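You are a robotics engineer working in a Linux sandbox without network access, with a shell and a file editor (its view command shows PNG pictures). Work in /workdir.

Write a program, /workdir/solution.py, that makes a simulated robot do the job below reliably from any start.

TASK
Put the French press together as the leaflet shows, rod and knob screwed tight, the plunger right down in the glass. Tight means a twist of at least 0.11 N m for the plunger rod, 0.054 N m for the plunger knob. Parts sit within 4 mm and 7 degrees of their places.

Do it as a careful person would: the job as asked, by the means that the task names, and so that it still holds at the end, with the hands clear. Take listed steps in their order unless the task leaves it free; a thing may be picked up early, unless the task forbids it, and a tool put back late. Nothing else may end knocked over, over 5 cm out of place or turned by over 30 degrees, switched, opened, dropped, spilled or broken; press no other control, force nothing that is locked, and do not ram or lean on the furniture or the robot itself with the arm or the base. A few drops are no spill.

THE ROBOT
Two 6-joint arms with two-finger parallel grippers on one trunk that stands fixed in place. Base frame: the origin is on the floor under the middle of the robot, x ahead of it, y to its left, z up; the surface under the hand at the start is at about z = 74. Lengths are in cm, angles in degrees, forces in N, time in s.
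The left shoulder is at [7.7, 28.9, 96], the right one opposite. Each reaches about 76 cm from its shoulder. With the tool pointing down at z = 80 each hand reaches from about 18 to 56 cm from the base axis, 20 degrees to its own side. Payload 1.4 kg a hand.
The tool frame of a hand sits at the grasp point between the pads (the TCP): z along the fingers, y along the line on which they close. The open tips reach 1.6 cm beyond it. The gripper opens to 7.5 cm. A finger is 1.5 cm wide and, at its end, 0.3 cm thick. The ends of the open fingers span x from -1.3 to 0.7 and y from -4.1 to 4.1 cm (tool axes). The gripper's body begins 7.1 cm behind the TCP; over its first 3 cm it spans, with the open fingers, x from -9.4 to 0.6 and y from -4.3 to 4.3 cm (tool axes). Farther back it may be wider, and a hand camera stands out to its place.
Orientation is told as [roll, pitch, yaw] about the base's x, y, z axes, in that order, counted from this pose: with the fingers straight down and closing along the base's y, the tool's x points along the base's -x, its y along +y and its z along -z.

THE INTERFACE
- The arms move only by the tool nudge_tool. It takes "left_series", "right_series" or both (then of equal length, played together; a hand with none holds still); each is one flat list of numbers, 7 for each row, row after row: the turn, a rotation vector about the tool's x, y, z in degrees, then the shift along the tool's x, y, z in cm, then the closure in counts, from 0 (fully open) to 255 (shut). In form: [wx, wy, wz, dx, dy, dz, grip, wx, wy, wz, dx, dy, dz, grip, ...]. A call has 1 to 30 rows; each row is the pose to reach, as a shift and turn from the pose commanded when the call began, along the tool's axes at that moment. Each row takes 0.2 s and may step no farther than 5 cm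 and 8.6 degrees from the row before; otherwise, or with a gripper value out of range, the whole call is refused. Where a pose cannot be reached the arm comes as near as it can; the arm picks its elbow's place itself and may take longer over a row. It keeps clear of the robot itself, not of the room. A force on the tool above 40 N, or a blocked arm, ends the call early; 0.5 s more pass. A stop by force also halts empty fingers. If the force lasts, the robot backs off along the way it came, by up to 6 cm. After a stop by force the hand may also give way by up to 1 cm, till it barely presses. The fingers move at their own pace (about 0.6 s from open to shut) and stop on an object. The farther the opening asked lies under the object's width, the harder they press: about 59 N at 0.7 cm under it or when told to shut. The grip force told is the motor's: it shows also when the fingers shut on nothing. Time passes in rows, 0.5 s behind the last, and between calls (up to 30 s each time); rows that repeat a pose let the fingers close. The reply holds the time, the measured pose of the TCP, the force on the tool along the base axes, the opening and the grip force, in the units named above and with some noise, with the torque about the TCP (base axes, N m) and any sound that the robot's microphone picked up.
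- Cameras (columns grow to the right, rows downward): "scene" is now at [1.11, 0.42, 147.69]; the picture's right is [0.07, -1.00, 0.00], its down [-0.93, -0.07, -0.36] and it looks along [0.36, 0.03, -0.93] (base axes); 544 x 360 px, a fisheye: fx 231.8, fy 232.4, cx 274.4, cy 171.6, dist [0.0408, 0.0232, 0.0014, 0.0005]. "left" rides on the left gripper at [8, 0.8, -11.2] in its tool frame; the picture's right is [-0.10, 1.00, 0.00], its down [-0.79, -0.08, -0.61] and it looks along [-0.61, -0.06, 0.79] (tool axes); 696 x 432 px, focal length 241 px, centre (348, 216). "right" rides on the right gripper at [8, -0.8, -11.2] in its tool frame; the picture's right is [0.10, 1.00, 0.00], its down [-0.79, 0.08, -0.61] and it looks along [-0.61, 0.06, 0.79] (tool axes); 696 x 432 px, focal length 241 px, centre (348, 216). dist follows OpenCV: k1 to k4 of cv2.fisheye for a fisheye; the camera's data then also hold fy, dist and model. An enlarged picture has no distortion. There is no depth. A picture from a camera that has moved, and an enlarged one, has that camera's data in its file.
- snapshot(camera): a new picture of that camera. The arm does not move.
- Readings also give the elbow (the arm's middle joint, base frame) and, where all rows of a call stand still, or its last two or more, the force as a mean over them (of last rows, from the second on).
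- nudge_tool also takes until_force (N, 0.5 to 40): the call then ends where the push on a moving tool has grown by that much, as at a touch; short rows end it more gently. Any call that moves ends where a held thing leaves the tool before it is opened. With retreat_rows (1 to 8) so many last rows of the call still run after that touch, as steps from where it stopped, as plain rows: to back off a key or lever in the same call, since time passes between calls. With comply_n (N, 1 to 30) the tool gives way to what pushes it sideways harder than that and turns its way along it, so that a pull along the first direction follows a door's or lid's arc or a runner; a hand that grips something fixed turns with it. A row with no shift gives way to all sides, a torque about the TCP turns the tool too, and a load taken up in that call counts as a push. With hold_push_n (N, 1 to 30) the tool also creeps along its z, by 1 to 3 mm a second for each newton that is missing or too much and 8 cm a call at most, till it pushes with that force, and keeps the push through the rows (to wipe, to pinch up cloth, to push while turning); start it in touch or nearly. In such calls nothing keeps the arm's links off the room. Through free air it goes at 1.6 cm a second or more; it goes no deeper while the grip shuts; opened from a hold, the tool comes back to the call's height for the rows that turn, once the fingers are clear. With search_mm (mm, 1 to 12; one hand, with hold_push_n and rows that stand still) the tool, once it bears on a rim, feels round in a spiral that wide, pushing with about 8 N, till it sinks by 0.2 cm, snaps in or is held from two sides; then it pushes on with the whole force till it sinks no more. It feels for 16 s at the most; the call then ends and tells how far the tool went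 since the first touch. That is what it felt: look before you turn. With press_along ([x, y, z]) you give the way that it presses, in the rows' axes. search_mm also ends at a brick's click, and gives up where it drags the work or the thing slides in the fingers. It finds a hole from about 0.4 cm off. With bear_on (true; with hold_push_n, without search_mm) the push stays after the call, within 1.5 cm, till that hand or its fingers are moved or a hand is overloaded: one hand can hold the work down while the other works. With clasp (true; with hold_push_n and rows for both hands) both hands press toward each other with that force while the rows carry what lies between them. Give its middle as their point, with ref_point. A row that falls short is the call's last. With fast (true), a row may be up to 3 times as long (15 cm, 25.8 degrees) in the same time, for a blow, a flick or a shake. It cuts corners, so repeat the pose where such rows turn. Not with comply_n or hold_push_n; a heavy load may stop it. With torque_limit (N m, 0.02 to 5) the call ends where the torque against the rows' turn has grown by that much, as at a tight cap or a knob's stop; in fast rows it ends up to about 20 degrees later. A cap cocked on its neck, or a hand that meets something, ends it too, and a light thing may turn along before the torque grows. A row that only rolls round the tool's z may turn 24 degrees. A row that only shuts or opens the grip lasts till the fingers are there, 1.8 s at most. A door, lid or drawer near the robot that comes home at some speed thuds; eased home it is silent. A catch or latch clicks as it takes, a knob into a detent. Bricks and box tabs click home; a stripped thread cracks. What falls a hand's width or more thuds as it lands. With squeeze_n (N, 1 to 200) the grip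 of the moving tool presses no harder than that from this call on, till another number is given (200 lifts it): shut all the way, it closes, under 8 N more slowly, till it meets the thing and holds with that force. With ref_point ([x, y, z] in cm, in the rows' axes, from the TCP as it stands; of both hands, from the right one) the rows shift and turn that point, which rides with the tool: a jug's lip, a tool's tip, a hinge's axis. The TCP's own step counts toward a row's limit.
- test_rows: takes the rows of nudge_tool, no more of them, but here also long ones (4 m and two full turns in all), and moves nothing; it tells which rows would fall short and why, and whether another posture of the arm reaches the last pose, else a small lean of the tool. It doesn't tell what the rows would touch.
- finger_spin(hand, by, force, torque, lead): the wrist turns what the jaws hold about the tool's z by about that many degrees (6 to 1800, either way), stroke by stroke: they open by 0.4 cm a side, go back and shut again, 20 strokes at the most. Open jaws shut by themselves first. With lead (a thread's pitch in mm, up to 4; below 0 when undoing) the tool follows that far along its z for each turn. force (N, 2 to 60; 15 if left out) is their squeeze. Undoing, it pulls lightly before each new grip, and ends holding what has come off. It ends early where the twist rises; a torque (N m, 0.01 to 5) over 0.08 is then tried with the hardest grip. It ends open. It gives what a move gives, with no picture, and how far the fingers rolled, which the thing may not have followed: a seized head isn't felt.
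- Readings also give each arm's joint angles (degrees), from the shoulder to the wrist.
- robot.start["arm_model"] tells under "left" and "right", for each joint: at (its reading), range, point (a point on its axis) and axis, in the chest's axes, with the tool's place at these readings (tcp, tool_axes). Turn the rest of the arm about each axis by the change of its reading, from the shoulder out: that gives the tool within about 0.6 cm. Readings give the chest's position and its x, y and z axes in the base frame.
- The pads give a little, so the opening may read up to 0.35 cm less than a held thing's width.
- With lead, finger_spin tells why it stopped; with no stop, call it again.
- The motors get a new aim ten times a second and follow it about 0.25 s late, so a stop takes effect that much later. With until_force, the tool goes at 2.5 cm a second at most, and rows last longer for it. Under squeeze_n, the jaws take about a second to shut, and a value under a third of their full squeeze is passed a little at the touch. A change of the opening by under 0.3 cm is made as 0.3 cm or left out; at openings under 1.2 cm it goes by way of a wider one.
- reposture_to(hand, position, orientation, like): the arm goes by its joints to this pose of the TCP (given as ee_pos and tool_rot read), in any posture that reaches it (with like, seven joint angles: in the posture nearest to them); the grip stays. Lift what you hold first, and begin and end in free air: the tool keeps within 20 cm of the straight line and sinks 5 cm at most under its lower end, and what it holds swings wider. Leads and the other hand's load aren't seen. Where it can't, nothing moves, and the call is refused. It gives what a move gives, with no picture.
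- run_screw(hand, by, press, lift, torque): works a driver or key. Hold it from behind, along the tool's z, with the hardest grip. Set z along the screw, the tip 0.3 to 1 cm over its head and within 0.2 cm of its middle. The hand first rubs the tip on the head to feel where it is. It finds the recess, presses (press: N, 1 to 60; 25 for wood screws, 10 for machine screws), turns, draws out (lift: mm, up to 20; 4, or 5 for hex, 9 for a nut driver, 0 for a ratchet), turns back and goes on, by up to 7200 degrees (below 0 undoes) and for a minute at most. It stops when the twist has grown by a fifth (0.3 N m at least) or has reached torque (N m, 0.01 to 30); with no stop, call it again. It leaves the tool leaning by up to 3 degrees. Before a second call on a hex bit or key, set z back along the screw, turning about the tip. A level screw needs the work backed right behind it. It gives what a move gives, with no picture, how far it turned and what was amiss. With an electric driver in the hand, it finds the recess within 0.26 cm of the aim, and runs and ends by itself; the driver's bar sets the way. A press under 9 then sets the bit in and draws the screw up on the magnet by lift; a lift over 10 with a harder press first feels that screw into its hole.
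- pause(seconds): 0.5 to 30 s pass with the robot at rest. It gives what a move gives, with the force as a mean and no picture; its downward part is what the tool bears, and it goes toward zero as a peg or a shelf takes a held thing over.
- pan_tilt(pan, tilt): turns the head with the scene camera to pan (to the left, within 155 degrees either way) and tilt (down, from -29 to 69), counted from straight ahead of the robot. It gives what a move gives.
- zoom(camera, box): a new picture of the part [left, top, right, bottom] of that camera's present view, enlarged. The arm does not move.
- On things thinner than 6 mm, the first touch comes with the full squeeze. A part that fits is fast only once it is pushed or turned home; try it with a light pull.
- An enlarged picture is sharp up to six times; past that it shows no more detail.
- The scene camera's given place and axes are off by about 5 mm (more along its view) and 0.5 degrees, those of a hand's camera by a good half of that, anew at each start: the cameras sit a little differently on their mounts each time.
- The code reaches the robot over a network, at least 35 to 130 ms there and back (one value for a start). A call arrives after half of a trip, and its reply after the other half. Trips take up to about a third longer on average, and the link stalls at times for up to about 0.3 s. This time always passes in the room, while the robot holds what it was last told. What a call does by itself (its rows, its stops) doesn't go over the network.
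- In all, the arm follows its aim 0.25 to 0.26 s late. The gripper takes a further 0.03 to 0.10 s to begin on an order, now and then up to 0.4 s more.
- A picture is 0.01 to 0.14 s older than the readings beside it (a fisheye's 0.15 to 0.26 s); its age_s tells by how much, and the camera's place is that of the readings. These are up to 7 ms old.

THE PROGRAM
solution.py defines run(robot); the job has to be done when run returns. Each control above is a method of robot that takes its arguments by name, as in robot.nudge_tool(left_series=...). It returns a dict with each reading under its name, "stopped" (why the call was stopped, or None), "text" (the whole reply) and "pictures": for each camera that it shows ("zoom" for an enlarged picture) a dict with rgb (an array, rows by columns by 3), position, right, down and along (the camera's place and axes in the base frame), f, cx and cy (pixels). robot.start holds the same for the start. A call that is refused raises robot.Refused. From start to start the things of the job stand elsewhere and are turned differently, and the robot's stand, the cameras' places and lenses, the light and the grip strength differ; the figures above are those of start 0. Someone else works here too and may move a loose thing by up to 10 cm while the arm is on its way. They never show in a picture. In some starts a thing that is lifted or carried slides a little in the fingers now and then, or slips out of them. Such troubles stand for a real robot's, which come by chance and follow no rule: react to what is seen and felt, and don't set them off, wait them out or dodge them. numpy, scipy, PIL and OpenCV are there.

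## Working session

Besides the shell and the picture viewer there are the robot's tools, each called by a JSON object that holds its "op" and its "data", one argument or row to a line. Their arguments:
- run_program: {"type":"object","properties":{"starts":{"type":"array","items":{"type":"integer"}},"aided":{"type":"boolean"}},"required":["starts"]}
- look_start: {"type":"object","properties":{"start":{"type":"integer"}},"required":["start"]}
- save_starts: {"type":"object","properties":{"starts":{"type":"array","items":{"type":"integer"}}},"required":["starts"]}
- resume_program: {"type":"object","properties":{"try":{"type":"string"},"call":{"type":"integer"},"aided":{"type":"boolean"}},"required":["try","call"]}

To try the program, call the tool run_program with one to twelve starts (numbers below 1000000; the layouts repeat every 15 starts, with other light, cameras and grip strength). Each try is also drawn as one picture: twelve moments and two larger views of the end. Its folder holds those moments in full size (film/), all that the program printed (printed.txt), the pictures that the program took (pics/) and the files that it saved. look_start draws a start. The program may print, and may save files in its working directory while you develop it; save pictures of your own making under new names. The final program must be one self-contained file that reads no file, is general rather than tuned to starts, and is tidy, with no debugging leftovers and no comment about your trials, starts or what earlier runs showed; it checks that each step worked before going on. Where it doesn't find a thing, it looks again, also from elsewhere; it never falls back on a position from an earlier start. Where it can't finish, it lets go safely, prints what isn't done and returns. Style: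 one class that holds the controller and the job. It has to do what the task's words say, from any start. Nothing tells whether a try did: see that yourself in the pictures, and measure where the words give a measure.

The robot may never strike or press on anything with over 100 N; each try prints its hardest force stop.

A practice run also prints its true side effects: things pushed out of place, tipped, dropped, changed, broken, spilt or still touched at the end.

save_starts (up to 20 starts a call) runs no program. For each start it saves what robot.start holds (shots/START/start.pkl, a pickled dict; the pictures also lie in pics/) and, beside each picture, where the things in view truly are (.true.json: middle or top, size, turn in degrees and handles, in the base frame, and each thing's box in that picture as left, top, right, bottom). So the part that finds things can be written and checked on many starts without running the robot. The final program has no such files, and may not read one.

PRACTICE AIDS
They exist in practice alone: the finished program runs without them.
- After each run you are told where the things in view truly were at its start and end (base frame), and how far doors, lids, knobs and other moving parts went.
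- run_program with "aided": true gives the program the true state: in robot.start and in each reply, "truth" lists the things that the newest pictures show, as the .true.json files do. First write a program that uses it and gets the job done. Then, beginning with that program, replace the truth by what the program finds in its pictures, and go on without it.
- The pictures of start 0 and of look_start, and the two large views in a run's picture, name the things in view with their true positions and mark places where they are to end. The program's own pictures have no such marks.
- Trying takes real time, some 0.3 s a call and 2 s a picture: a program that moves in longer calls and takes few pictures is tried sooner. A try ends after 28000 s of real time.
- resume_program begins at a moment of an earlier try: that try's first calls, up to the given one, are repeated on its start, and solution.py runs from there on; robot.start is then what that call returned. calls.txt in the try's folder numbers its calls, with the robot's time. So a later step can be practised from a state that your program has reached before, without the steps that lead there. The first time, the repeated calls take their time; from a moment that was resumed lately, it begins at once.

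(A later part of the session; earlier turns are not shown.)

```bash
cd /workdir; cat src/a_geo.py src/a_parts.py src/a_kin.py
```

```text
"""Put a French press together with two arms.

All parts are bodies of revolution. One Kalman filter holds their poses together with the
errors of the arms and cameras, and is updated by fitting the parts' edges to pictures.
Lengths are in cm and angles in degrees; poses are 4 x 4 matrices in the base frame.
"""
from types import SimpleNamespace as Record

import cv2
import numpy as np
from scipy import ndimage
from scipy.sparse.csgraph import dijkstra
from scipy.spatial.transform import Rotation

TABLE = 74.0
BOARD = 74.8
PEDESTAL = 76.0

# The parts. outline: (radius, height) from the foot up. rings: circles that show as edges.
# paint: a circle on the surface with its colour as log(R/G), log(B/G), log(brightness/table).
# grip: the height of the fingertips, how far along the tool its axis lies, and its width there.
# foot: the height at which it is found.
PARTS = {
    'cross plate': dict(
        outline=[(2.89, 0), (2.89, .75), (2.84, .8), (.3, .8), (.3, 3.47), (.17, 3.6)],
        rings=[(2.89, 0), (2.89, .75), (2.6, .8), (.75, .8), (.17, 3.6)],
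        paint=(2.75, .8), colour=(.08, -.15, .27), grip=(1.5, .6, .6), foot=TABLE),
    'silver mesh': dict(
        outline=[(2.89, 0), (2.89, .35), (2.84, .4)],
        rings=[(2.89, .05), (2.89, .35), (2.6, .4), (.65, .35), (.35, .4)],
        paint=(1.7, .3), colour=(.11, -.13, .38), grip=(-.35, 1.05, 5.8), foot=PEDESTAL),
    'red spacer': dict(
        outline=[(2.89, 0), (2.89, .35), (2.84, .4)],
        rings=[(2.89, .05), (2.89, .35), (2.4, .4), (.7, .4), (.35, .4)],
        paint=(2.65, .4), colour=(1.11, -.23, -.25), grip=(-.35, 1.05, 5.8), foot=PEDESTAL),
    'gold mesh': dict(
        outline=[(2.89, 0), (2.89, .35), (2.84, .4)],
        rings=[(2.89, .05), (2.89, .35), (2.6, .4), (.65, .35), (.35, .4)],
        paint=(1.7, .3), colour=(.28, -.72, .14), grip=(-.35, 1.05, 5.8), foot=PEDESTAL),
    'spiral plate': dict(
        outline=[(2.89, 0), (2.89, .55), (2.84, .6)],
        rings=[(2.89, .05), (2.89, .55), (2.3, .6), (1.05, .6), (.35, .6)],
        paint=(2.6, .6), colour=(.11, -.12, -.12), grip=(-.3, 1, 5.8), foot=PEDESTAL),
    'plunger rod': dict(
        outline=[(.8, 0), (.8, 2.15), (.3, 2.5), (.3, 16.57), (.17, 16.7)],
        rings=[(.8, 0), (.8, 1.4), (.8, 2.15), (.17, 16.7)],
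        paint=(.55, 2.3), colour=(.14, -.18, .18), grip=(12.8, 0, .6), foot=BOARD),
    'splash guard': dict(
        outline=[(2.9, 0), (2.9, 1.2), (3.29, 1.2), (3.29, 1.45), (.8, 1.5), (.8, 2.35), (.75, 2.4)],
        rings=[(3.29, 1.45), (.8, 1.5), (.8, 2.35), (.34, 2.4)],
        paint=(2.3, 1.5), colour=(.11, -.1, -.56), grip=(1.7, 1.2, 1.6), foot=TABLE),
    'copper lid': dict(
        outline=[(3.24, 0), (3.24, .6), (2.4, 1.5), (1.1, 1.8), (1.1, 2.65), (1.05, 2.7)],
        rings=[(3.24, 0), (3.24, .6), (1.1, 1.8), (1.1, 2.65), (.34, 2.7)],
        paint=(2.3, 1.5), colour=(.57, -.56, -.16), grip=(1.95, 1.2, 2.2), foot=TABLE),
    'guide bush': dict(
        outline=[(.78, 0), (.78, .85), (.73, .9)],
        rings=[(.78, 0), (.78, .85), (.34, .9)],
        paint=(.56, .9), colour=(.08, -.13, .77), grip=(.15, 1.15, 1.56), foot=TABLE),
    'plunger knob': dict(
        outline=[(.85, 0), (.85, 1.4), (1.33, 1.6), (1.33, 2.4), (1.2, 2.65), (.5, 3)],
        rings=[(.85, 0), (1.33, 1.6), (1.33, 2.4)],
        paint=(.8, 2.8), colour=(.11, -.1, -.65), grip=(.9, .5, 2.66), foot=TABLE),
    'glass beaker': dict(
        outline=[(3.25, 0), (3.25, 12.2)],
        rings=[(3.25, 12.2), (3.05, 12.2), (3.2, .2)],
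        paint=(1.5, .3), colour=(.01, -.18, 0), grip=(9.1, .8, 6.5), foot=TABLE),
    'press frame': dict(
        outline=[(3.55, 0), (3.55, 1.9), (0, 1.9), (0, 7.4), (3.55, 7.4), (3.55, 8.8)],
        rings=[(3.55, 0), (3.55, 1.9), (3.55, 7.4), (3.55, 8.8), (3.35, 8.8)],
        paint=(3.45, 8.8), colour=(.49, -.45, -.13), grip=(7, .5, 7.1), foot=TABLE),
}

# The arms: link lengths, joint ranges and how far each joint trails its command.
UPPER_ARM, FOREARM, WRIST = 26.4, np.array([24.5, 0, 6.0]), 7.4
WRIST_TO_TCP = np.array([4.4, 0, 16.63])
JOINT_MIN = np.array([-148, -88, 2, -88, 2, -118.])
JOINT_MAX = np.array([173, 118, 175, 88, 178, 118.])
FRICTION_LAG = np.array([.23, .7, .4, .22, .33, .28])
SOFTNESS = np.degrees(1 / np.array([80, 80, 80, 10, 10, 10]))
BACKLASH = np.array([.15, .06, .01, .02, .04, .05])
TOOL_DOWN = np.diag([-1., 1, -1, 1])
OPEN = 7.5

# One finger in the tool frame, y counted from its pad: straight edges and corners of its hull.
FINGER_EDGES = np.array([[(-1.79, 0, 0), (-3.45, 0, -2.6)], [(.7, .23, 1.2), (.8, .45, -.5)],
                         [(.8, .53, -1.2), (.8, 1.65, -3.9)]])
FINGER_HULL = np.array([(-.5, 0, 1.6), (.5, 0, 1.6), (.5, .25, 1.6), (.8, .5, -1), (1.1, 2.5, -5.8),
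                        (1.6, 2.6, -7.1), (1.6, 0, -7.1), (-7, 0, -7.1), (-7, 1.5, -7.1)])


class Trouble(Exception):
    """A step did not go as planned."""


def unit(v):
    return v / (np.linalg.norm(v, axis=-1, keepdims=True) + 1e-12)


def shift(v):
    v = np.asarray(v, float)
    T = np.broadcast_to(np.eye(4), v.shape[:-1] + (4, 4)).copy()
    T[..., :3, 3] = v
    return T


def turn(axis, degrees):
    a = np.radians(degrees)
    T = shift(np.zeros(np.shape(a) + (3,)))
    i, j = (axis + 1) % 3, (axis + 2) % 3
    T[..., i, i] = T[..., j, j] = np.cos(a)
    T[..., j, i], T[..., i, j] = np.sin(a), -np.sin(a)
    return T


def motion(v):
    """The pose for a rotation vector and a shift, six numbers in a row."""
    v = np.asarray(v, float)
    T = shift(v[..., 3:])
    R = Rotation.from_rotvec(v[..., :3].reshape(-1, 3), degrees=True).as_matrix()
    T[..., :3, :3] = R.reshape(v.shape[:-1] + (3, 3))
    return T


def screw(T):
    """The inverse of motion()."""
    w = Rotation.from_matrix(T[..., :3, :3].reshape(-1, 3, 3)).as_rotvec(degrees=True)
    return np.concatenate([w.reshape(T.shape[:-2] + (3,)), T[..., :3, 3]], -1)


def inverse(T):
    return np.linalg.inv(T)


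def carry(T, points):
    """Points (n x 3) seen from outside the frame or frames T."""
    return points @ np.swapaxes(T[..., :3, :3], -1, -2) + T[..., None, :3, 3]


def tool_pose(position, heading, lean=0):
    """The fingers point down, leaning ahead along the heading, and close on a level line."""
    return shift(position) @ turn(2, heading) @ turn(1, -np.asarray(lean)) @ TOOL_DOWN


def shoulder(side):
    return np.array([6, 30 * side, 96.])


def forward(side, q):
    """The tool's pose at the joint angles q, and points along the arm."""
    T = shift(shoulder(side)) @ turn(2, -side * q[..., 0]) @ shift([2, 0, 0])
    joints = [T]
    for axis, angle, link in ((1, q[..., 1], [0, 0, UPPER_ARM]), (1, q[..., 2] - 90, FOREARM),
                              (1, q[..., 3] - 90, [0, 0, -WRIST])):
        joints.append(joints[-1] @ turn(axis, angle) @ shift(link))
    joints.append(joints[-1] @ shift([4.5, 0, 0]))
    tool = joints[3] @ turn(0, side * (q[..., 4] - 90)) @ turn(2, side * q[..., 5]) @ TOOL_DOWN
    return tool @ shift(WRIST_TO_TCP), np.stack([T[..., :3, 3] for T in joints], -2)


def backward(side, T):
    """The joint angles for tool poses; nan where the arm is too short."""
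    wrist = T[..., :3, 3] - T[..., :3, :3] @ WRIST_TO_TCP - shoulder(side)
    azimuth = np.degrees(np.arctan2(wrist[..., 1], wrist[..., 0]))
    R = turn(2, -azimuth) @ T @ TOOL_DOWN
    pitch = np.arctan2(R[..., 0, 2], R[..., 2, 2])
    R = turn(1, -np.degrees(pitch)) @ R
    out = np.hypot(wrist[..., 0], wrist[..., 1]) + WRIST * np.sin(pitch) - 2
    up = wrist[..., 2] + WRIST * np.cos(pitch)
    fore = np.linalg.norm(FOREARM)
    cosine = (out ** 2 + up ** 2 - UPPER_ARM ** 2 - fore ** 2) / (2 * UPPER_ARM * fore)
    bend = np.arccos(np.where(abs(cosine) < .985, cosine, np.nan))
    upper = np.arctan2(out, up) - np.arctan2(fore * np.sin(bend), UPPER_ARM + fore * np.cos(bend))
    elbow = bend - np.arctan2(FOREARM[0], FOREARM[2])
    q = np.stack([-side * np.radians(azimuth), upper, elbow, pitch - upper - elbow,
                  side * np.arctan2(-R[..., 1, 2], R[..., 2, 2]),
                  side * np.arctan2(-R[..., 0, 1], R[..., 0, 0])], -1)
    return np.degrees(q) + [0, 0, 90, 90, 90, 0]


def gravity_torque(side, q):
    """Roughly what each joint bears of the arm's weight, in N m."""
    tool, joints = forward(side, q[..., None, :] + np.vstack([np.zeros(6), .01 * np.eye(6)]))
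    energy = joints[..., 2] @ [.6, 1.1, .9, 0, .4] + .9 * (tool @ [-4, 0, -9, 1])[..., 2]
    return .0981 * (energy[..., :1] - energy[..., 1:]) / np.radians(.01)


def strain(side, q):
    """How far the commands must lead the joints for each newton that the tool presses down with."""
    heights = forward(side, q[..., None, :] + np.vstack([np.zeros(6), .01 * np.eye(6)]))[0][..., 2, 3]
    return SOFTNESS * (heights[..., :1] - heights[..., 1:]) / 100 / np.radians(.01)


def hand_balls(side, opening):
    """Balls (x, y, z, radius) in the tool frame that fill the fingers, gripper and camera."""
    balls = []
    for z, back, front, r in ((1.35, -.2, .15, .25), (.7, -.8, .2, .3), (-.2, -1.5, .2, .4),
                              (-1.4, -2.2, .1, .55), (-2.8, -3, 0, .75), (-4.3, -4.3, -.2, 1),
                              (-6.1, -8.2, -.4, 1.3)):
        for x in np.linspace(back, front, int((front - back) / (1.8 * r)) + 2):
            balls += [(x, s * (opening / 2 + r - .05), z, r) for s in (-1, 1)]
    balls += [(x, y, -8.7, 1.8) for x in np.linspace(-7.9, -.8, 4) for y in np.linspace(-3.4, 3.4, 4)]
    balls += [(-4.4, 0, -12, 3.3), (-4.4, 0, -16, 3.5), (8.6, .85 * side, -12.1, 2.1)]
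    return np.array(balls + [(x, .6 * side, -12.2, 1) for x in np.arange(0, 7, 1.5)])


def link_balls(side, q):
    """Centres and radii of balls that fill the arm's links."""
    joints = forward(side, q)[1]
    along = [.3, .55, .8, 1, 1.2, 1.4, 1.6, 1.8, 2, 3, 4]
    blend = np.array([np.interp(along, range(5), row) for row in np.eye(5)]).T
    return blend @ joints, np.array([5, 5, 5, 5, 5.5, 5, 4.5, 4.5, 4.5, 4, 4])


def body_gap(side, q, opening):
    """How far the hand is, by its joint readings, from where the robot bars it: deck and shoulder."""
    balls = hand_balls(side, opening)
    x, y, z = carry(forward(side, q)[0], balls[:, :3]).transpose(2, 0, 1)
    deck = np.hypot(np.maximum(x - DECK[0], 0), np.maximum(z - DECK[1], 0))
    column = np.hypot(np.maximum(np.hypot(x - 6, y - 30 * side) - 5.5, 0), np.maximum(z - 100, 0))
    return (np.minimum(deck, column) - balls[:, 3]).min(1)


def between(start, end, fractions):
    """Poses on the straight way from one pose to another."""
    k = np.asarray(fractions)[:, None]
    T = start @ motion(k * screw(inverse(start) @ end) * [1, 1, 1, 0, 0, 0])
    T[:, :3, 3] = start[:3, 3] + k * (end[:3, 3] - start[:3, 3])
    return T


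def distance(start, end):
    """The length of a move, with 3 degrees counting as 1 cm."""
    move = screw(inverse(start) @ end)
    return np.maximum(np.linalg.norm(move[..., :3], axis=-1) / 3, np.linalg.norm(move[..., 3:], axis=-1))


def lifted(T, height):
    return shift([0, 0, height]) @ T


def swing(source, target):
    """The least turn that takes one direction to another."""
    axis = np.cross(source, target)
    return motion(np.r_[unit(axis) * np.degrees(np.arctan2(np.linalg.norm(axis), np.dot(source, target))), 0, 0, 0])


def tilt(T):
    return np.degrees(np.arccos(np.clip(T[2, 2], -1, 1)))
```

```bash
cd /workdir; cat src/a_pic.py src/b_est.py
```

```text
def project(pic, points):
    """Pixels and depths of points given in the camera's frame."""
    depth = points[..., 2]
    return points[..., :2] / np.maximum(depth, .5)[..., None] * pic.f + pic.centre, depth


def hidden(part, points, eye, margin):
    """Which points the part covers from the eye, all in the part's frame."""
    rising = np.nonzero(np.diff(part.outline[:, 1]) > 1e-6)[0]
    (r0, z0), (r1, z1) = part.outline[rising].T, part.outline[rising + 1].T
    ray = unit(eye - points)
    height, rise = points[:, 2:], np.where(abs(ray[:, 2:]) < 1e-4, 1e-4, ray[:, 2:])
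    run = np.linalg.norm(ray[:, :2], axis=1, keepdims=True) + 1e-6
    ends = (z0 - height) / rise, (z1 - height) / rise
    enter, leave = np.maximum(np.minimum(*ends), .04), np.maximum(*ends)
    nearest = -(points[:, :2] * ray[:, :2]).sum(1, keepdims=True) / run ** 2
    miss = np.maximum((points[:, :2] ** 2).sum(1, keepdims=True) - (nearest * run) ** 2, 0)
    slope = (r1 - r0) / (z1 - z0)
    skew = np.clip(slope * rise / run, -.9999, .9999)
    t = np.clip(nearest + skew * np.sqrt(miss / (1 - skew ** 2)) / run, enter, np.maximum(leave, enter))
    gap = np.sqrt(miss + ((t - nearest) * run) ** 2) - r0 - slope * (height + t * rise - z0)
    return ((leave > enter) & (gap < margin)).any(1)


def contour(part, eye, spacing):
    """Points and tangents on the part's rings and silhouette as seen from the eye."""
    if part.lines is not None:
        k = np.linspace(0, 1, 12)[:, None]
        start, span = part.lines[:, :1], part.lines[:, 1:] - part.lines[:, :1]
        return (start + k * span).reshape(-1, 3), np.repeat(unit(span[:, 0]), len(k), 0)
    facing, distance = np.arctan2(eye[1], eye[0]), np.hypot(eye[0], eye[1]) + 1e-6
    points, tangents = [], []
    for r, z in part.rings:
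        n = int(np.clip(2 * np.pi * r / spacing, 12, 70))
        a = facing + (np.arange(n) + .5) * 2 * np.pi / n
        points.append(np.c_[r * np.cos(a), r * np.sin(a), np.full(n, z)])
        tangents.append(np.c_[-np.sin(a), np.cos(a), np.zeros(n)])
    for (r0, z0), (r1, z1) in zip(part.outline, part.outline[1:]):
        if z1 - z0 < .1 or r0 == 0:
            continue
        cosine = (r0 + (r1 - r0) * (eye[2] - z0) / (z1 - z0)) / distance
        n = int(min((z1 - z0) * distance / np.linalg.norm(eye) / spacing, 40))
        if abs(cosine) < .97 and n > 0:
            for a in facing + np.arccos(cosine) * np.array([-1, 1]):
                low, high = (np.array([r * np.cos(a), r * np.sin(a), z]) for r, z in ((r0, z0), (r1, z1)))
                points.append(low + (np.arange(n)[:, None] + .5) / n * (high - low))
                tangents.append(np.tile(unit(high - low), (n, 1)))
    points, tangents = np.vstack(points), np.vstack(tangents)
    seen = ~hidden(part, points, eye, -.012) | part.clear
    return points[seen], tangents[seen]


def edge_points(pic, part, T, blockers=(), step=5):
    """The visible edge points of a part at the pose T in the camera's frame.

    blockers are (part, pose) pairs that may stand in the way.
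    """
    spacing = step * max((T @ [0, 0, part.height / 2, 1])[2], 4) / pic.f
    local, tangents = contour(part, inverse(T)[:3, 3], spacing)
    points = carry(T, local)
    uv, depth = project(pic, points)
    seen = (depth > 2) & (uv > 3).all(1) & (uv < np.array(pic.mask.shape[::-1]) - 4).all(1)
    if part.lines is None:
        seen[seen] = pic.mask[uv[seen, 1].astype(int), uv[seen, 0].astype(int)] == 0
        for other, pose in blockers:
            if other is not part and not other.clear and seen.any():
                back = inverse(pose)
                seen[seen] = ~hidden(other, carry(back, points[seen]), back[:3, 3], .03)
    plane = np.cross(tangents[seen] @ T[:3, :3].T, points[seen])
    plane /= np.linalg.norm(plane[:, :2], axis=1, keepdims=True) + 1e-9
    return Record(local=local[seen], uv=uv[seen], normal=plane[:, :2], plane=plane, depth=depth[seen])


def edge_peaks(pic, edge, reach):
    """Offsets (pixels) along each point's normal, and how clearly an edge lies at each."""
    blur = .8 if reach <= 4 else 1.2 if reach <= 8 else 2.
    if blur not in pic.cache:
        image = cv2.GaussianBlur(pic.image, (0, 0), blur)
        grain = np.linalg.norm(image[::3, 2::3] - image[::3, :-2:3], axis=2) / 2
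        pic.cache[blur] = image, 2.5 * np.percentile(grain[grain > 0], 35) + 1.5 / blur
    image, faint = pic.cache[blur]
    step = max(.5, reach / 12)
    offsets = np.arange(-reach - 2 * step, reach + 2.01 * step, step)
    across = offsets[None, :, None] * edge.normal[:, None]
    along = edge.normal[:, ::-1] * [1, -1] * 1.2 * blur
    profile = sum(cv2.remap(image, ((edge.uv + k * along)[:, None] + across).astype(np.float32), None,
                            cv2.INTER_CUBIC, borderMode=cv2.BORDER_REPLICATE) for k in range(-2, 3)) / 5
    slope = np.linalg.norm(profile[:, 2:] - profile[:, :-2], axis=2) / (2 * step)
    a, b, c = slope[:, :-2], slope[:, 1:-1], slope[:, 2:]
    place = offsets[2:-2] + step * np.clip(.5 * (a - c) / np.minimum(a - 2 * b + c, -1e-6), -.5, .5)
    clarity = b ** 2 / (b ** 2 + faint ** 2) * (.75 + .25 * b / (b + 4 * faint))
    return place, np.where((b >= a) & (b > c), clarity, 0) ** 2


def edge_match(pic, uv, normal, shrink):
    """How well sets of pixels lie on edges with the given normals, give or take shrink pixels."""
    if ('match', shrink) not in pic.cache:
        image = cv2.GaussianBlur(pic.image, (0, 0), .5 * shrink + .3)[::shrink, ::shrink]
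        gx, gy = cv2.Sobel(image, cv2.CV_32F, 1, 0) / 8, cv2.Sobel(image, cv2.CV_32F, 0, 1) / 8
        xx, xy, yy = (gx * gx).sum(2), (gx * gy).sum(2), (gy * gy).sum(2)
        power = xx + yy + 1e-6
        faint = 2.5 * np.sqrt(np.percentile(power, 50)) + 1.5
        ridge, maps = power / cv2.dilate(power, np.ones((3, 3))), []
        for a in np.arange(8) * np.pi / 8:
            g = (np.cos(a) ** 2 * xx + np.sin(2 * a) * xy + np.sin(a) ** 2 * yy).astype(np.float32)
            response = cv2.dilate((g / power) ** 4 * g / (g + faint ** 2) * ridge, np.ones((3, 3)))
            response -= .6 * cv2.blur(response, (15, 15))
            response[[0, -1]] = response[:, [0, -1]] = 0
            maps.append(response)
        pic.cache['match', shrink] = np.array(maps)
    maps = pic.cache['match', shrink]
    way = np.round(np.arctan2(normal[:, 1], normal[:, 0]) * 8 / np.pi).astype(int) % 8
    u, v = (np.clip(uv[..., i] / shrink + .5, 0, maps.shape[2 - i] - 1).astype(int) for i in (0, 1))
    return maps[way, v, u].mean(-1)


def tint(pic, uv=None):
    """log(R/G), log(B/G) and the log of the brightness over the picture's median, at pixels."""
    if 'tint' not in pic.cache:
        red, green, blue = np.log(cv2.GaussianBlur(pic.rgb.astype(np.float32), (0, 0), 1) + 6).transpose(2, 0, 1)
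        light = (red + green + blue) / 3
        pic.cache['tint'] = np.dstack([red - green, blue - green, light - np.median(light[pic.mask == 0])])
    image = pic.cache['tint']
    if uv is None:
        return image
    u, v = (np.clip(uv[..., i] + .5, 0, image.shape[1 - i] - 1).astype(int) for i in (0, 1))
    return image[v, u]


def circle(radius, height, n=12):
    a = np.arange(n) * 2 * np.pi / n
    return np.c_[radius * np.cos(a), radius * np.sin(a), np.full(n, height)]


def grid(*axes):
    return np.stack(np.meshgrid(*axes, indexing='ij'), -1).reshape(-1, len(axes))


def camera_pose(data):
    T = shift(data['position'])
    T[:3, :3] = Rotation.from_matrix(np.array([data['right'], data['down'], data['along']]).T).as_matrix()
    return T


def fisheye_pixel(data, point):
    x, y, z = carry(inverse(camera_pose(data)), np.array([point], float))[0]
    off = np.hypot(x, y) + 1e-9
    angle = np.arctan2(off, z)
    angle *= 1 + sum(k * angle ** (2 * i + 2) for i, k in enumerate(data['dist']))
    return np.array([data['cx'] + data['f'] * angle * x / off, data['cy'] + data['fy'] * angle * y / off])


class FrenchPress:
    """The controller and the job."""

    def __init__(self, robot):
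        self.robot = robot
        self.x, self.P = np.zeros(0), np.zeros((0, 0))
        self.scene = self.add_node('scene', None, np.eye(4), [.5, .5, .5, .4, .4, .7])
        self.left, self.right = self.arms = [self.add_arm('left', 1), self.add_arm('right', -1)]
        self.parts = {name: self.add_part(name, **data) for name, data in PARTS.items()}
        (self.cross, self.silver, self.red, self.gold, self.spiral, self.rod, self.guard, self.lid,
         self.bush, self.knob, self.glass, self.frame) = self.parts.values()
        self.random = np.random.default_rng(0)
        self.room = self.view = None
        self.handle = 0

    # ---- The state: every camera and part is a node that hangs on an arm, a part or the room.

    def allot(self, mean, sigma):
        n = len(self.x)
        self.x = np.r_[self.x, mean]
        self.P = np.pad(self.P, (0, len(sigma)))
        self.P[n:, n:] = np.diag(np.square(sigma))
        return slice(n, len(self.x))

    def add_node(self, name, parent, rest, sigma):
        return Record(name=name, parent=parent, rest=rest, pivot=0, slot=self.allot(np.zeros(len(sigma)), sigma))

    def add_part(self, name, outline, rings, **data):
        part = self.add_node(name, None, np.eye(4), np.zeros(6))
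        vars(part).update(data, outline=np.array(outline, float), rings=rings, lines=None, found=False,
                          height=outline[-1][1], radius=max(outline)[0], clear=name == 'glass beaker')
        return part

    def add_arm(self, name, side):
        """An arm's errors: joint zeros, sag under gravity, and the seat of its shoulder."""
        arm = Record(name=name, side=side, held=None, closure=0, command=None,
                     slack=np.zeros(6), way=np.zeros(6), bias=np.zeros(6))
        arm.zeros = self.allot([0, .3, .2, 0, 0, 0], [.3, .5, .6, 4.5, 3.5, 5])
        arm.sag = self.allot([0, .055, 0, .3, .6, 0], [0, .02, .05, .3, .5, 0])
        arm.seat = self.allot([0, -1.15, 0, 0, 0, -.3], [.2, .35, .3, .4, .3, .3])
        coupling = np.eye(len(self.x))
        coupling[arm.seat.start + 3, arm.zeros.start + 3] = .38
        self.P = coupling @ self.P @ coupling.T
        self.read_joints(arm, self.robot.start)
        arm.view = self.robot.start['pictures'][name]
        mount = inverse(forward(side, arm.q)[0]) @ camera_pose(arm.view)
        arm.camera = self.add_node(name, arm, mount, [.25, .25, .25, .18, .18, .35])
        arm.fingers = self.add_node('fingers', arm, np.eye(4), np.zeros(6))
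        edges = FINGER_EDGES + [0, OPEN / 2, 0]
        vars(arm.fingers).update(lines=np.vstack([edges, edges * [1, -1, 1]]), height=0)
        return arm

    def read_joints(self, arm, reply):
        """Take the joint readings, refined by the finer reading of the tool's position."""
        q = np.array(reply[arm.name + '_joint angles'])[[0, 1, 3, 4, 5, 6]]
        places = forward(arm.side, q + np.vstack([np.zeros(6), .01 * np.eye(6)]))[0][:, :3, 3]
        rate = 100 * (places[1:] - places[0])
        arm.q = q + rate @ np.linalg.solve(rate.T @ rate + .25 * np.eye(3), reply[arm.name + '_ee_pos'] - places[0])
        arm.opening = reply[arm.name + '_grip_width']
        arm.force = np.array(reply[arm.name + '_contact_force'])
        arm.torque = np.array(reply[arm.name + '_wrist_torque'])

    def seat_error(self, arm, x):
        origin = shift(shoulder(arm.side))
        return origin @ motion(x[..., arm.seat]) @ inverse(origin)

    def joint_error(self, arm, q, x):
        return x[..., arm.zeros] + x[..., arm.sag] * gravity_torque(arm.side, q)

    def pose(self, node, x=None):
        """Where a tool, camera or part truly is, for the present state or for the states x."""
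        x = self.x if x is None else x
        if node is None:
            return np.eye(4)
        if node is self.left or node is self.right:
            q = node.q + node.slack + self.joint_error(node, node.q, x)
            return self.seat_error(node, x) @ forward(node.side, q)[0]
        return self.pose(node.parent, x) @ node.rest @ motion(x[..., node.slot]) @ shift([0, 0, -node.pivot])

    def place(self, node):
        return self.pose(node)[:3, 3]

    def hang(self, part, parent, T, sigma, pivot=0):
        """From now on the part goes with the parent; T is its pose relative to it."""
        part.parent, part.rest, part.pivot, part.found = parent, T @ shift([0, 0, pivot]), pivot, True
        self.x[part.slot] = self.P[part.slot] = self.P[:, part.slot] = 0
        self.doubt(part.slot, sigma)

    def stand(self, part, position, sigma):
        self.hang(part, None, shift(position), [0, 0, 0, sigma, sigma, .01])

    def doubt(self, slot, sigma):
        self.P[slot, slot] += np.diag(np.square(sigma))

    def known(self):
        return [part for part in self.parts.values() if part.found]

    def state_axes(self):
        """The state's independent errors, one standard deviation in each row."""
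        variances, vectors = np.linalg.eigh(self.P)
        keep = variances > 1e-11
        return (vectors[:, keep] * np.sqrt(variances[keep])).T

    # ---- Pictures

    def picture(self, camera, data, swing=np.eye(4)):
        """Wrap a pinhole picture and mask what the arms cover in it."""
        rgb = data['rgb']
        pic = Record(camera=camera, swing=swing, rgb=rgb, image=16 * np.sqrt(rgb.astype(np.float32) + 4),
                     f=data['f'], centre=np.array([data['cx'], data['cy']]) - .5, cache={},
                     mask=(rgb.max(2) == 0).astype(np.uint8))
        pic.mask = cv2.dilate(cv2.erode(pic.mask, np.ones((7, 7))), np.ones((15, 15)))
        eye = self.eye(pic)
        for arm in self.arms:
            tool = eye @ self.pose(arm)
            margin = .1 if camera is arm.camera else .3
            finger = (FINGER_HULL[:, None] + margin * grid(*[[-1, 1]] * 3)).reshape(-1, 3) + [0, arm.opening / 2, 0]
            rack = grid([-1, 1.9], [-6.5, 6.5], [-6.4, -11])
            for corners in finger, finger * [1, -1, 1], rack:
                uv, depth = project(pic, carry(tool, corners))
                if depth.min() > 1:
                    cv2.fillConvexPoly(pic.mask, cv2.convexHull(uv.astype(np.int32)), 1)
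            if camera is not arm.camera:
                centres, radii = self.balls(arm, arm.q[None], self.pose(arm)[None], arm.opening)
                uv, depth = project(pic, carry(eye, centres[0]))
                for (u, v), z, r in zip(uv, depth, radii):
                    if z > 2 * r > 1.9:
                        cv2.circle(pic.mask, (int(u), int(v)), int(1.15 * pic.f * (r + .3) / z), 1, -1)
        return pic

    def balls(self, arm, q, tools, opening):
        hand = hand_balls(arm.side, opening)
        centres, radii = link_balls(arm.side, q)
        return np.concatenate([carry(tools, hand[:, :3]), centres], 1), np.r_[hand[:, 3], radii]

    def eye(self, pic, x=None):
        """Takes base coordinates to those of the picture's camera."""
        return inverse(self.pose(pic.camera, x) @ pic.swing)

    def edges(self, pic, parts, x=None, step=5):
        eye = self.eye(pic, x)
        blockers = [(part, eye @ self.pose(part, x)) for part in self.known()]
        return [edge_points(pic, part, eye @ self.pose(part, x), blockers, step) for part in parts]

    def sweep(self, pic, parts):
        """The state, within its three most telling errors, that lays the parts best on edges."""
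        edges = self.edges(pic, parts, step=8)
        normal = np.vstack([edge.normal for edge in edges])
        if len(normal) < 8:
            return self.x
        some = slice(None, None, len(normal) // 250 + 1)

        def pixels(x):
            eye = self.eye(pic, x)
            points = [carry(eye @ self.pose(part, x), edge.local) for part, edge in zip(parts, edges)]
            return project(pic, np.concatenate(points, -2)[..., some, :])[0]

        axes = self.state_axes()
        moves = (pixels(self.x + .01 * axes) - pixels(self.x)).reshape(len(axes), -1) / .01
        mix, sigma, _ = np.linalg.svd(moves / np.sqrt(moves.shape[1] / 2), full_matrices=False)
        sigma = sigma[:3] + 1e-6
        ways = mix[:, :3].T @ axes / sigma[:, None]
        best, span = np.zeros(3), 3 * sigma
        while span.max() > 4:
            step = max(span.max() / 10, 1.5)
            trials = best + step * grid(*[np.arange(-k, k + 1) for k in np.round(span / step)])
            score = edge_match(pic, pixels(self.x + trials @ ways), normal[some], int(.7 * step + .5))
            best = trials[np.argmax(score * (1 - .015 * ((trials / sigma) ** 2).sum(1)))]
            span = np.minimum(span, 2 * step)
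        return self.x + best @ ways

    def fit(self, pic, parts, guess):
        """An iterated Kalman update on the parts' edges: state, covariance and each part's score.

        The score is the share of a part's visible outline that was met; nan if too little shows.
        """
        axes = self.state_axes()
        n = len(axes)
        z = np.linalg.lstsq(axes.T, guess - self.x, rcond=None)[0]
        fine = max(1, pic.f / 700) if pic.camera is not self.scene else 1
        for reach in fine * np.array([6, 4, 2.5]):
            x = self.x + (z + np.vstack([np.zeros(n), .001 * np.eye(n)])) @ axes
            eye, rows = self.eye(pic, x), []
            for i, (part, edge) in enumerate(zip(parts, self.edges(pic, parts, x[0]))):
                if len(edge.uv) >= 10:
                    T = eye @ self.pose(part, x)
                    lever = (edge.plane * (pic.f / edge.depth)[:, None])[:, :, None] * np.pad(
                        edge.local, ((0, 0), (0, 1)), constant_values=1)[:, None]
                    rate = lever.reshape(-1, 12) @ (T[1:, :3] - T[0, :3]).reshape(n, 12).T / .001
                    noise = np.hypot(.5, .015 * pic.f / edge.depth)
                    rows.append((rate, *edge_peaks(pic, edge, reach), noise, np.full(len(noise), i)))
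            if not rows:
                return self.x, self.P, np.full(len(parts), np.nan)
            offsets = np.vstack([row[1] for row in rows])
            rate, clarity, noise, owner = (np.concatenate([row[i] for row in rows]) for i in (0, 2, 3, 4))
            share = np.minimum(1, 25 / np.bincount(owner)[owner])
            step = np.zeros(n)
            for width in reach * np.array([.6, .6, .5, .5, .4, .4, .33, .33]):
                pull = clarity * np.exp(-.5 * ((offsets - (rate @ step)[:, None]) / width) ** 2)
                total = pull.sum(1)
                weight = share * total / (total + .25) / np.maximum(noise, .6 * width) ** 2
                information = rate.T @ (rate * weight[:, None]) + np.eye(n)
                step = np.linalg.solve(information, rate.T @ (weight * (pull * offsets).sum(1) / (total + 1e-9)) - z)
            z = z + step
        hit = np.sqrt(clarity * np.exp(-((offsets - (rate @ step)[:, None]) / (2.4 * noise[:, None])) ** 2)).max(1)
        scores = np.array([hit[owner == i].mean() if i in owner else np.nan for i in range(len(parts))])
        return self.x + z @ axes, axes.T @ np.linalg.solve(information, axes), scores

    def observe(self, pic, parts):
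        """Update the state from those parts that show where expected; returns all their scores."""
        x, P, scores = self.fit(pic, parts, self.sweep(pic, parts))
        good = [part for part, score in zip(parts, scores) if score > SEEN]
        if good and (scores <= SEEN).any():
            x, P, _ = self.fit(pic, good, x)
        if good:
            self.x, self.P = x, (P + P.T) / 2
        return dict(zip((part.name for part in parts), scores))

    def colour_miss(self, pic, part, T):
        """How far the colour on the part, at poses T in the camera's frame, is from its own."""
        colour = np.median(tint(pic, project(pic, carry(T, circle(*part.paint)))[0]), -2)
        return np.linalg.norm((colour - part.colour) * COLOUR_WEIGHT, axis=-1)

    def find(self, pic, part, region):
        """Search the region (two corners) for a standing part, and take it into the state."""
        eye = self.eye(pic)
        others = [other for other in self.known() if other is not part]
        blockers = [(other, eye @ self.pose(other)) for other in others]
        places, scores = [], []
        for middle in grid(*[np.arange(low + 4, high + 4, 8) for low, high in np.transpose(region)], [part.foot]):
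            edge = edge_points(pic, part, eye @ shift(middle), step=7)
            if len(edge.uv) < 10:
                continue
            some = slice(None, None, len(edge.uv) // 60 + 1)
            shrink = int(np.clip(.25 * pic.f / edge.depth.mean() + .5, 1, 6))
            spots = middle + grid(np.arange(-4, 4, .3), np.arange(-4, 4, .3), [0])
            for other in others:
                spots = spots[np.linalg.norm((spots - self.place(other))[:, :2], axis=1) > other.radius + part.radius]
            T = eye @ shift(spots)
            score = edge_match(pic, project(pic, carry(T, edge.local[some]))[0], edge.normal[some], shrink)
            places.append(spots)
            scores.append(score - .25 * np.minimum(self.colour_miss(pic, part, T), 1))
        if not places:
            return False
        places, scores, best = np.vstack(places), np.concatenate(scores), None
        for _ in range(3):
            spot = places[scores.argmax()]
            scores[np.linalg.norm(places - spot, axis=1) < 2] = -1
            self.stand(part, spot, 1.5)
            x, P, (score,) = self.fit(pic, [part], self.x)
            miss = self.colour_miss(pic, part, self.eye(pic, x) @ self.pose(part, x))
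            if score > SEEN and miss < 1 and (best is None or score - .4 * miss > best[0]):
                best = score - .4 * miss, spot, x, P
        part.found = best is not None
        if best:
            self.stand(part, best[1], 1.5)
            self.x, self.P = best[2:]
        return part.found

    def overhead(self, tiles):
        """Join enlarged scene pictures into one that looks straight down on the table."""
        given = self.scene.rest = camera_pose(tiles[0])
        cells = grid(FAR - np.arange(88 * PER_CM) / PER_CM, LEFT - np.arange(108 * PER_CM) / PER_CM, [TABLE])
        points = carry(inverse(given), cells).reshape(88 * PER_CM, -1, 3)
        total, weights = 0, 1e-9
        for tile in tiles:
            uv = (points[..., :2] / points[..., 2:] * tile['f'] + [tile['cx'] - .5, tile['cy'] - .5]).astype(np.float32)
            weight = np.minimum(uv, np.array(tile['rgb'].shape[1::-1]) - 1 - uv).min(-1, keepdims=True).clip(0) ** 4
            total, weights = total + weight * cv2.remap(tile['rgb'], uv, None, cv2.INTER_CUBIC), weights + weight
        position = given[:3, 3]
        view = dict(rgb=np.round(total / weights).astype(np.uint8), f=PER_CM * (position[2] - TABLE),
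                    cx=PER_CM * (LEFT - position[1]) + .5, cy=PER_CM * (FAR - position[0]) + .5)
        return self.picture(self.scene, view, inverse(given) @ shift(position) @ turn(2, 90) @ TOOL_DOWN)
```

```bash
cd /workdir; cat dev/hook.py dev/mk.sh dev/mkx.sh dev/lg.sh dev/h.py dev/sh.py dev/u4.py; ls runs; ls runs/026_start0; cat runs/026_start0/printed.txt | head -30
```

```text
import pickle, time, os, traceback, copy
np.set_printoptions(precision=2,suppress=True,linewidth=170)
class Tap:
    def __init__(s,r): s.r=r;s.start=r.start;s.Refused=r.Refused;s.n=0;s.truth={};s.last=r.start;s.pics=0
    def __getattr__(s,k):
        def f(**a):
            o=getattr(s.r,k)(**a);s.n+=1
            if 'left_ee_pos' in o: s.last=o
            if o.get('truth'): s.truth.update({t['name']:t for t in o['truth']})
            return o
        return f
LOG=open('log.txt','w',buffering=1)
SEND=open('send.txt','w',buffering=1)
def log(*a): print(*a,file=LOG)
_print=print
def print(*a,**k):
    if 'file' in k: _print(*a,**k)
    else: _print('>>',*a,file=LOG)
def overlay(J,pic):
    im=(255*(pic.rgb/255.)**.65).astype('uint8')
    for e in J.edges(pic,J.known(),step=7):
        for u,v in e.uv: cv2.circle(im,(int(u*16),int(v*16)),8,(0,255,255),-1,cv2.LINE_AA,4)
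    return im
def sn(n): return n.split()[1][:3] if n.split()[0] in('plunger','press','guide','splash','copper') else n[:3]
class Dev(FrenchPress):
    k=0
    def state(s): return {k:v for k,v in vars(s).items() if k not in('robot',)}
    def observe(s,pic,parts):
        if not parts or parts[0].name=='fingers': return super().observe(pic,parts)
        s.k+=1;before=[s.pose(a) for a in s.arms];held=[a for a in s.arms if a.held is not None]
        rel=[inverse(s.pose(a))@s.pose(a.held) for a in held]
        if SAVE:
            st={k:v for k,v in s.state().items() if k not in('room','view')};c=pic.cache;im=pic.image;pic.cache={};pic.image=None;vs=[a.view for a in s.arms];s.left.view=s.right.view=None
            pickle.dump((st,pic,parts),open('o%03d.pkl'%s.k,'wb'));pic.cache=c;pic.image=im;s.left.view,s.right.view=vs
        sc=super().observe(pic,parts);a=s.left if pic.camera.name=='left' else s.right
        d=screw(inverse(before[a is s.right])@s.pose(a))
        log('  o%d c%d %s f%d'%(s.k,s.robot.n,pic.camera.name[0],pic.f),' '.join('%s%02d'%(sn(n),v*100) for n,v in sc.items() if v==v),'| %.1f %.2f'%(np.linalg.norm(d[:3]),np.linalg.norm(d[3:])),
            *['held %s'%screw(inverse(r)@inverse(s.pose(h))@s.pose(h.held))[[0,1,3,4,5]] for h,r in zip(held,rel)])
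        cv2.imwrite('v%03d.jpg'%s.k,overlay(s,pic)[...,::-1],[1,88])
        return sc
    def send(s,arm,commands,*a,**k):
        q=arm.q.copy()
        try: super().send(arm,commands,*a,**k)
        finally:
            x=[l for l in s.robot.last['text'].splitlines() if not l.startswith(('clock','left_','right_','chest','head','left joints','right joints'))]
            print('c%d %s n%d'%(s.robot.n,arm.name[0],len(commands)),'dq',arm.q-q,'lag',commands[-1]-arm.q,'F',arm.force,'z %.2f'%s.place(arm)[2],*x,file=SEND)
            if x: log('  c%d'%s.robot.n,*x)
    def settle(s,arm,goal,*a,**k):
        n=s.robot.n;super().settle(arm,goal,*a,**k);log('  settle',(goal-s.pose(arm))[:3,3],s.robot.n-n)
    def pick(s,arm,part,tool,*a,**k):
        log(' pick',arm.name,part.name,'lean %.0f'%np.degrees(np.arccos(-tool[2,2])),'q',backward(arm.side,shift(s.place(part))@tool).round(0));super().pick(arm,part,tool,*a,**k);log('  width',arm.opening,s.robot.last[arm.name+'_grip_force'])
    def route(s,arm,goal):
        t=time.time();r=super().route(arm,goal);log('  route',arm.name[0],len(r),goal[:3,3].round(0),'%.1fs'%(time.time()-t));return r
def run(robot):
    robot=Tap(robot);J=Dev.__new__(Dev) if RESUME else Dev(robot);J.robot=robot;first=0
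    if RESUME:
        vars(J).update(pickle.load(open(RESUME,'rb')));first=int(RESUME[-6:-4]);robot.n=J.calls
    for i,step in enumerate(J.steps()):
        if i<first: continue
        if i>LAST: break
        J.calls=robot.n;pickle.dump(J.state(),open('s%02d.pkl'%i,'wb'));log('STEP',i,'call',robot.n,'t',robot.last.get('clock'))
        try: J.attempt(step) if hasattr(J,'attempt') else step()
        except Exception: log(traceback.format_exc());_print('failed at step',i,traceback.format_exc().splitlines()[-1]);break
        if robot.truth: log('  err',' '.join('%s%s'%(sn(p.name),(J.pose(p)@[0,0,p.height/2,1])[:3]-robot.truth[p.name]['centre']) for p in J.group(J.root(J.cross))[-2:]))
#!/bin/bash
# mk.sh LAST [RESUME] [SAVE]
cd /workdir/src; cat a_geo.py a_parts.py a_const.py a_kin.py a_pic.py b_est.py c_mot.py d_job.py ../dev/hook.py > ../solution.py
echo "LAST=${1:-99};RESUME='${2}';SAVE=${3:-1}" >> ../solution.py; python3 -m py_compile ../solution.py
#!/bin/bash
# mkx.sh experiment.py RESUME
cd /workdir; dev/mk.sh 99 "$2" ${3:-1}; cat >> solution.py <<'X'
def resume(robot):
    robot=Tap(robot);J=Dev.__new__(Dev);J.robot=robot;vars(J).update(pickle.load(open(RESUME,'rb')));robot.n=J.calls;return J
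X
cat $1 >> solution.py; python3 -m py_compile solution.py
#!/bin/bash
# lg.sh run from-step
sed -n "/STEP ${2:-0} /,\$p" /workdir/runs/$1*/log.txt | grep -v '^    ' | sed 's/  */ /g; s/\[ /[/g; s/\([ \[-]\)0\./\1./g' | cut -c1-${3:-150}
import pickle,json,glob,time,sys
from PIL import Image
def build(*extra): return ''.join(open(f'/workdir/src/{f}.py').read() for f in ('a_geo','a_parts','a_const','a_kin','a_pic','b_est')+extra)
import os
exec(build(*[f for f in ('c_mot','d_job') if os.path.exists(f'/workdir/src/{f}.py')]))
np.set_printoptions(precision=2,suppress=True,linewidth=170)
def feet(T):
    o={}
    for t in T:
        if t['name'] in PARTS:
            p=np.array([*t['centre'][:2],t['foot_top_z'][0]])
            if t['name']=='press frame': a=np.radians(t['yaw']);p[:2]-=2.45*np.array([np.cos(a),np.sin(a)])
            o[t['name']]=p
    return o
def truth_of(s): return feet([t for f in glob.glob(f'/workdir/shots/{s%15}/pics/*.true.json') for t in json.load(open(f))['things']])
def draw(J,pic,parts=None,s=1,g=.65,crop=False):
    im=cv2.resize((255*(pic.rgb/255.)**g).astype('uint8'),None,fx=s,fy=s,interpolation=cv2.INTER_CUBIC);U=[]
    m=cv2.resize(pic.mask,None,fx=s,fy=s)>0;im[m,2]=np.minimum(im[m,2],215)+40
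    for e in J.edges(pic,parts or J.known()):
        uv=(e.uv+.5)*s-.5;U.append(uv)
        for u,v in uv: cv2.circle(im,(int(u*16),int(v*16)),12,(0,255,255),-1,cv2.LINE_AA,4)
    if crop:
        U=np.vstack(U);a=np.maximum(U.min(0)-20,0).astype(int);c=(U.max(0)+20).astype(int);im=im[a[1]:c[1],a[0]:c[0]]
    return im
def sheet(ims,cols,f='/tmp/a.png',size=None):
    if size: ims=[cv2.resize(i,None,fx=min(size[0]/i.shape[1],size[1]/i.shape[0]),fy=min(size[0]/i.shape[1],size[1]/i.shape[0]),interpolation=cv2.INTER_AREA) for i in ims]
    h=max(i.shape[0] for i in ims);w=max(i.shape[1] for i in ims);W=np.zeros((h*((len(ims)+cols-1)//cols),w*cols,3),'uint8')
    for k,i in enumerate(ims): W[(k//cols)*h:(k//cols)*h+i.shape[0],(k%cols)*w:(k%cols)*w+i.shape[1]]=i
    Image.fromarray(W).save(f)
def parked(J):
    for a,p,hd in ((J.left,[22,29,98],0),(J.right,[18,-49,98],-60)): a.q=backward(a.side,tool_pose(p,hd))
class Fake:
    def __init__(s,n=0): s.start=pickle.load(open(f'/workdir/shots/{n%15}/start.pkl','rb'))
def load(f):
    J=FrenchPress.__new__(FrenchPress);st=pickle.load(open(f,'rb'));J.robot=Fake()
    if isinstance(st,tuple):
        vars(J).update(st[0]);pic=st[1];pic.image=16*np.sqrt(pic.rgb.astype(np.float32)+4);J.room=None;return J,pic,st[2]
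    vars(J).update(st);return J
import sys,cv2,numpy as np
# sh.py run n1 n2 ... : sheet of overlays (prefix r for raw picture)
exec(open('/workdir/dev/h.py').read())
run=glob.glob(f'/workdir/runs/{sys.argv[1]}*')[0];ims=[]
for a in sys.argv[2:]:
    if a[0]=='r': ims.append((255*(pickle.load(open(f'{run}/o{int(a[1:]):03d}.pkl','rb'))[1].rgb/255.)**.65).astype('uint8'))
    else: ims.append(cv2.imread(f'{run}/v{int(a):03d}.jpg')[...,::-1])
sheet(ims,2 if len(ims)<5 else 3,size=(696,432) if len(ims)<5 else (520,330))
exec(open('h.py').read())
ims=[]
for s in map(int,sys.argv[1:]):
    log=pickle.load(open(glob.glob(f'../runs/01[23]_start{s}/log.pkl')[0],'rb'));J=FrenchPress(Record(start=log['start']));parked(J)
    T=iter(log['tiles']);J.scene_zoom=lambda *a:next(T)['pictures']['zoom'];J.park=lambda a:0
    t=time.time();J.survey();F=truth_of(s);E=np.array([J.place(p)-F[p.name] for p in J.known()])
    yaw=[t['yaw'] for t in log['scene']['truth'] if t['name']=='press frame']
    print(s,len(E),E.std(0),'%.1fs'%(time.time()-t),'handle',J.handle,np.mod(yaw,360),'wall',J.room.wall)
    r=J.room;im=np.dstack([(r.gaps<0).sum(2)*8,np.minimum(r.free*20,200),(r.floor>TABLE)*255]).astype('uint8')[::-1,::-1]
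    ims.append(cv2.resize(im,None,fx=3,fy=3,interpolation=0))
    J.room.s=s;pickle.dump({k:v for k,v in vars(J).items() if k not in('scene_zoom','park')},open(f'/tmp/J{s}.pkl','wb'))
sheet(ims,4)
002_start1
003_start0
004_start0
005_start0
006_start0
007_start0
008_start0
008_start15
009_start1
010_start0
010_start3
010_start4
011_start0
011_start4
012_start0
012_start1
012_start2
012_start3
012_start4
012_start5
012_start6
012_start7
013_start0
014_start0
015_start0
016_start0
017_start0
018_start0
019_start0
020_start0
021_start0
022_start0
023_start0
024_start0
025_start0
026_start0
calls.txt
film
film.png
log.txt
o052.pkl
o053.pkl
o054.pkl
o055.pkl
o056.pkl
o057.pkl
o058.pkl
o059.pkl
o060.pkl
o061.pkl
o062.pkl
o063.pkl
o064.pkl
o065.pkl
o066.pkl
o067.pkl
o068.pkl
o069.pkl
o070.pkl
o071.pkl
o072.pkl
o073.pkl
o074.pkl
o075.pkl
o076.pkl
o077.pkl
o078.pkl
o079.pkl
o080.pkl
o081.pkl
o082.pkl
o083.pkl
o084.pkl
o085.pkl
o086.pkl
o087.pkl
o088.pkl
o089.pkl
o090.pkl
o091.pkl
o092.pkl
o093.pkl
o094.pkl
o095.pkl
o096.pkl
o097.pkl
o098.pkl
o099.pkl
o100.pkl
o101.pkl
o102.pkl
pics
printed.txt
s06.pkl
s07.pkl
s08.pkl
send.txt
solution.py
v052.jpg
v053.jpg
v054.jpg
v055.jpg
v056.jpg
v057.jpg
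v058.jpg
v059.jpg
v060.jpg
v061.jpg
v062.jpg
v063.jpg
v064.jpg
v065.jpg
v066.jpg
v067.jpg
v068.jpg
v069.jpg
v070.jpg
v071.jpg
v072.jpg
v073.jpg
v074.jpg
v075.jpg
v076.jpg
v077.jpg
v078.jpg
v079.jpg
v080.jpg
v081.jpg
v082.jpg
v083.jpg
v084.jpg
v085.jpg
v086.jpg
v087.jpg
v088.jpg
v089.jpg
v090.jpg
v091.jpg
v092.jpg
v093.jpg
v094.jpg
v095.jpg
v096.jpg
v097.jpg
v098.jpg
v099.jpg
v100.jpg
v101.jpg
v102.jpg
```

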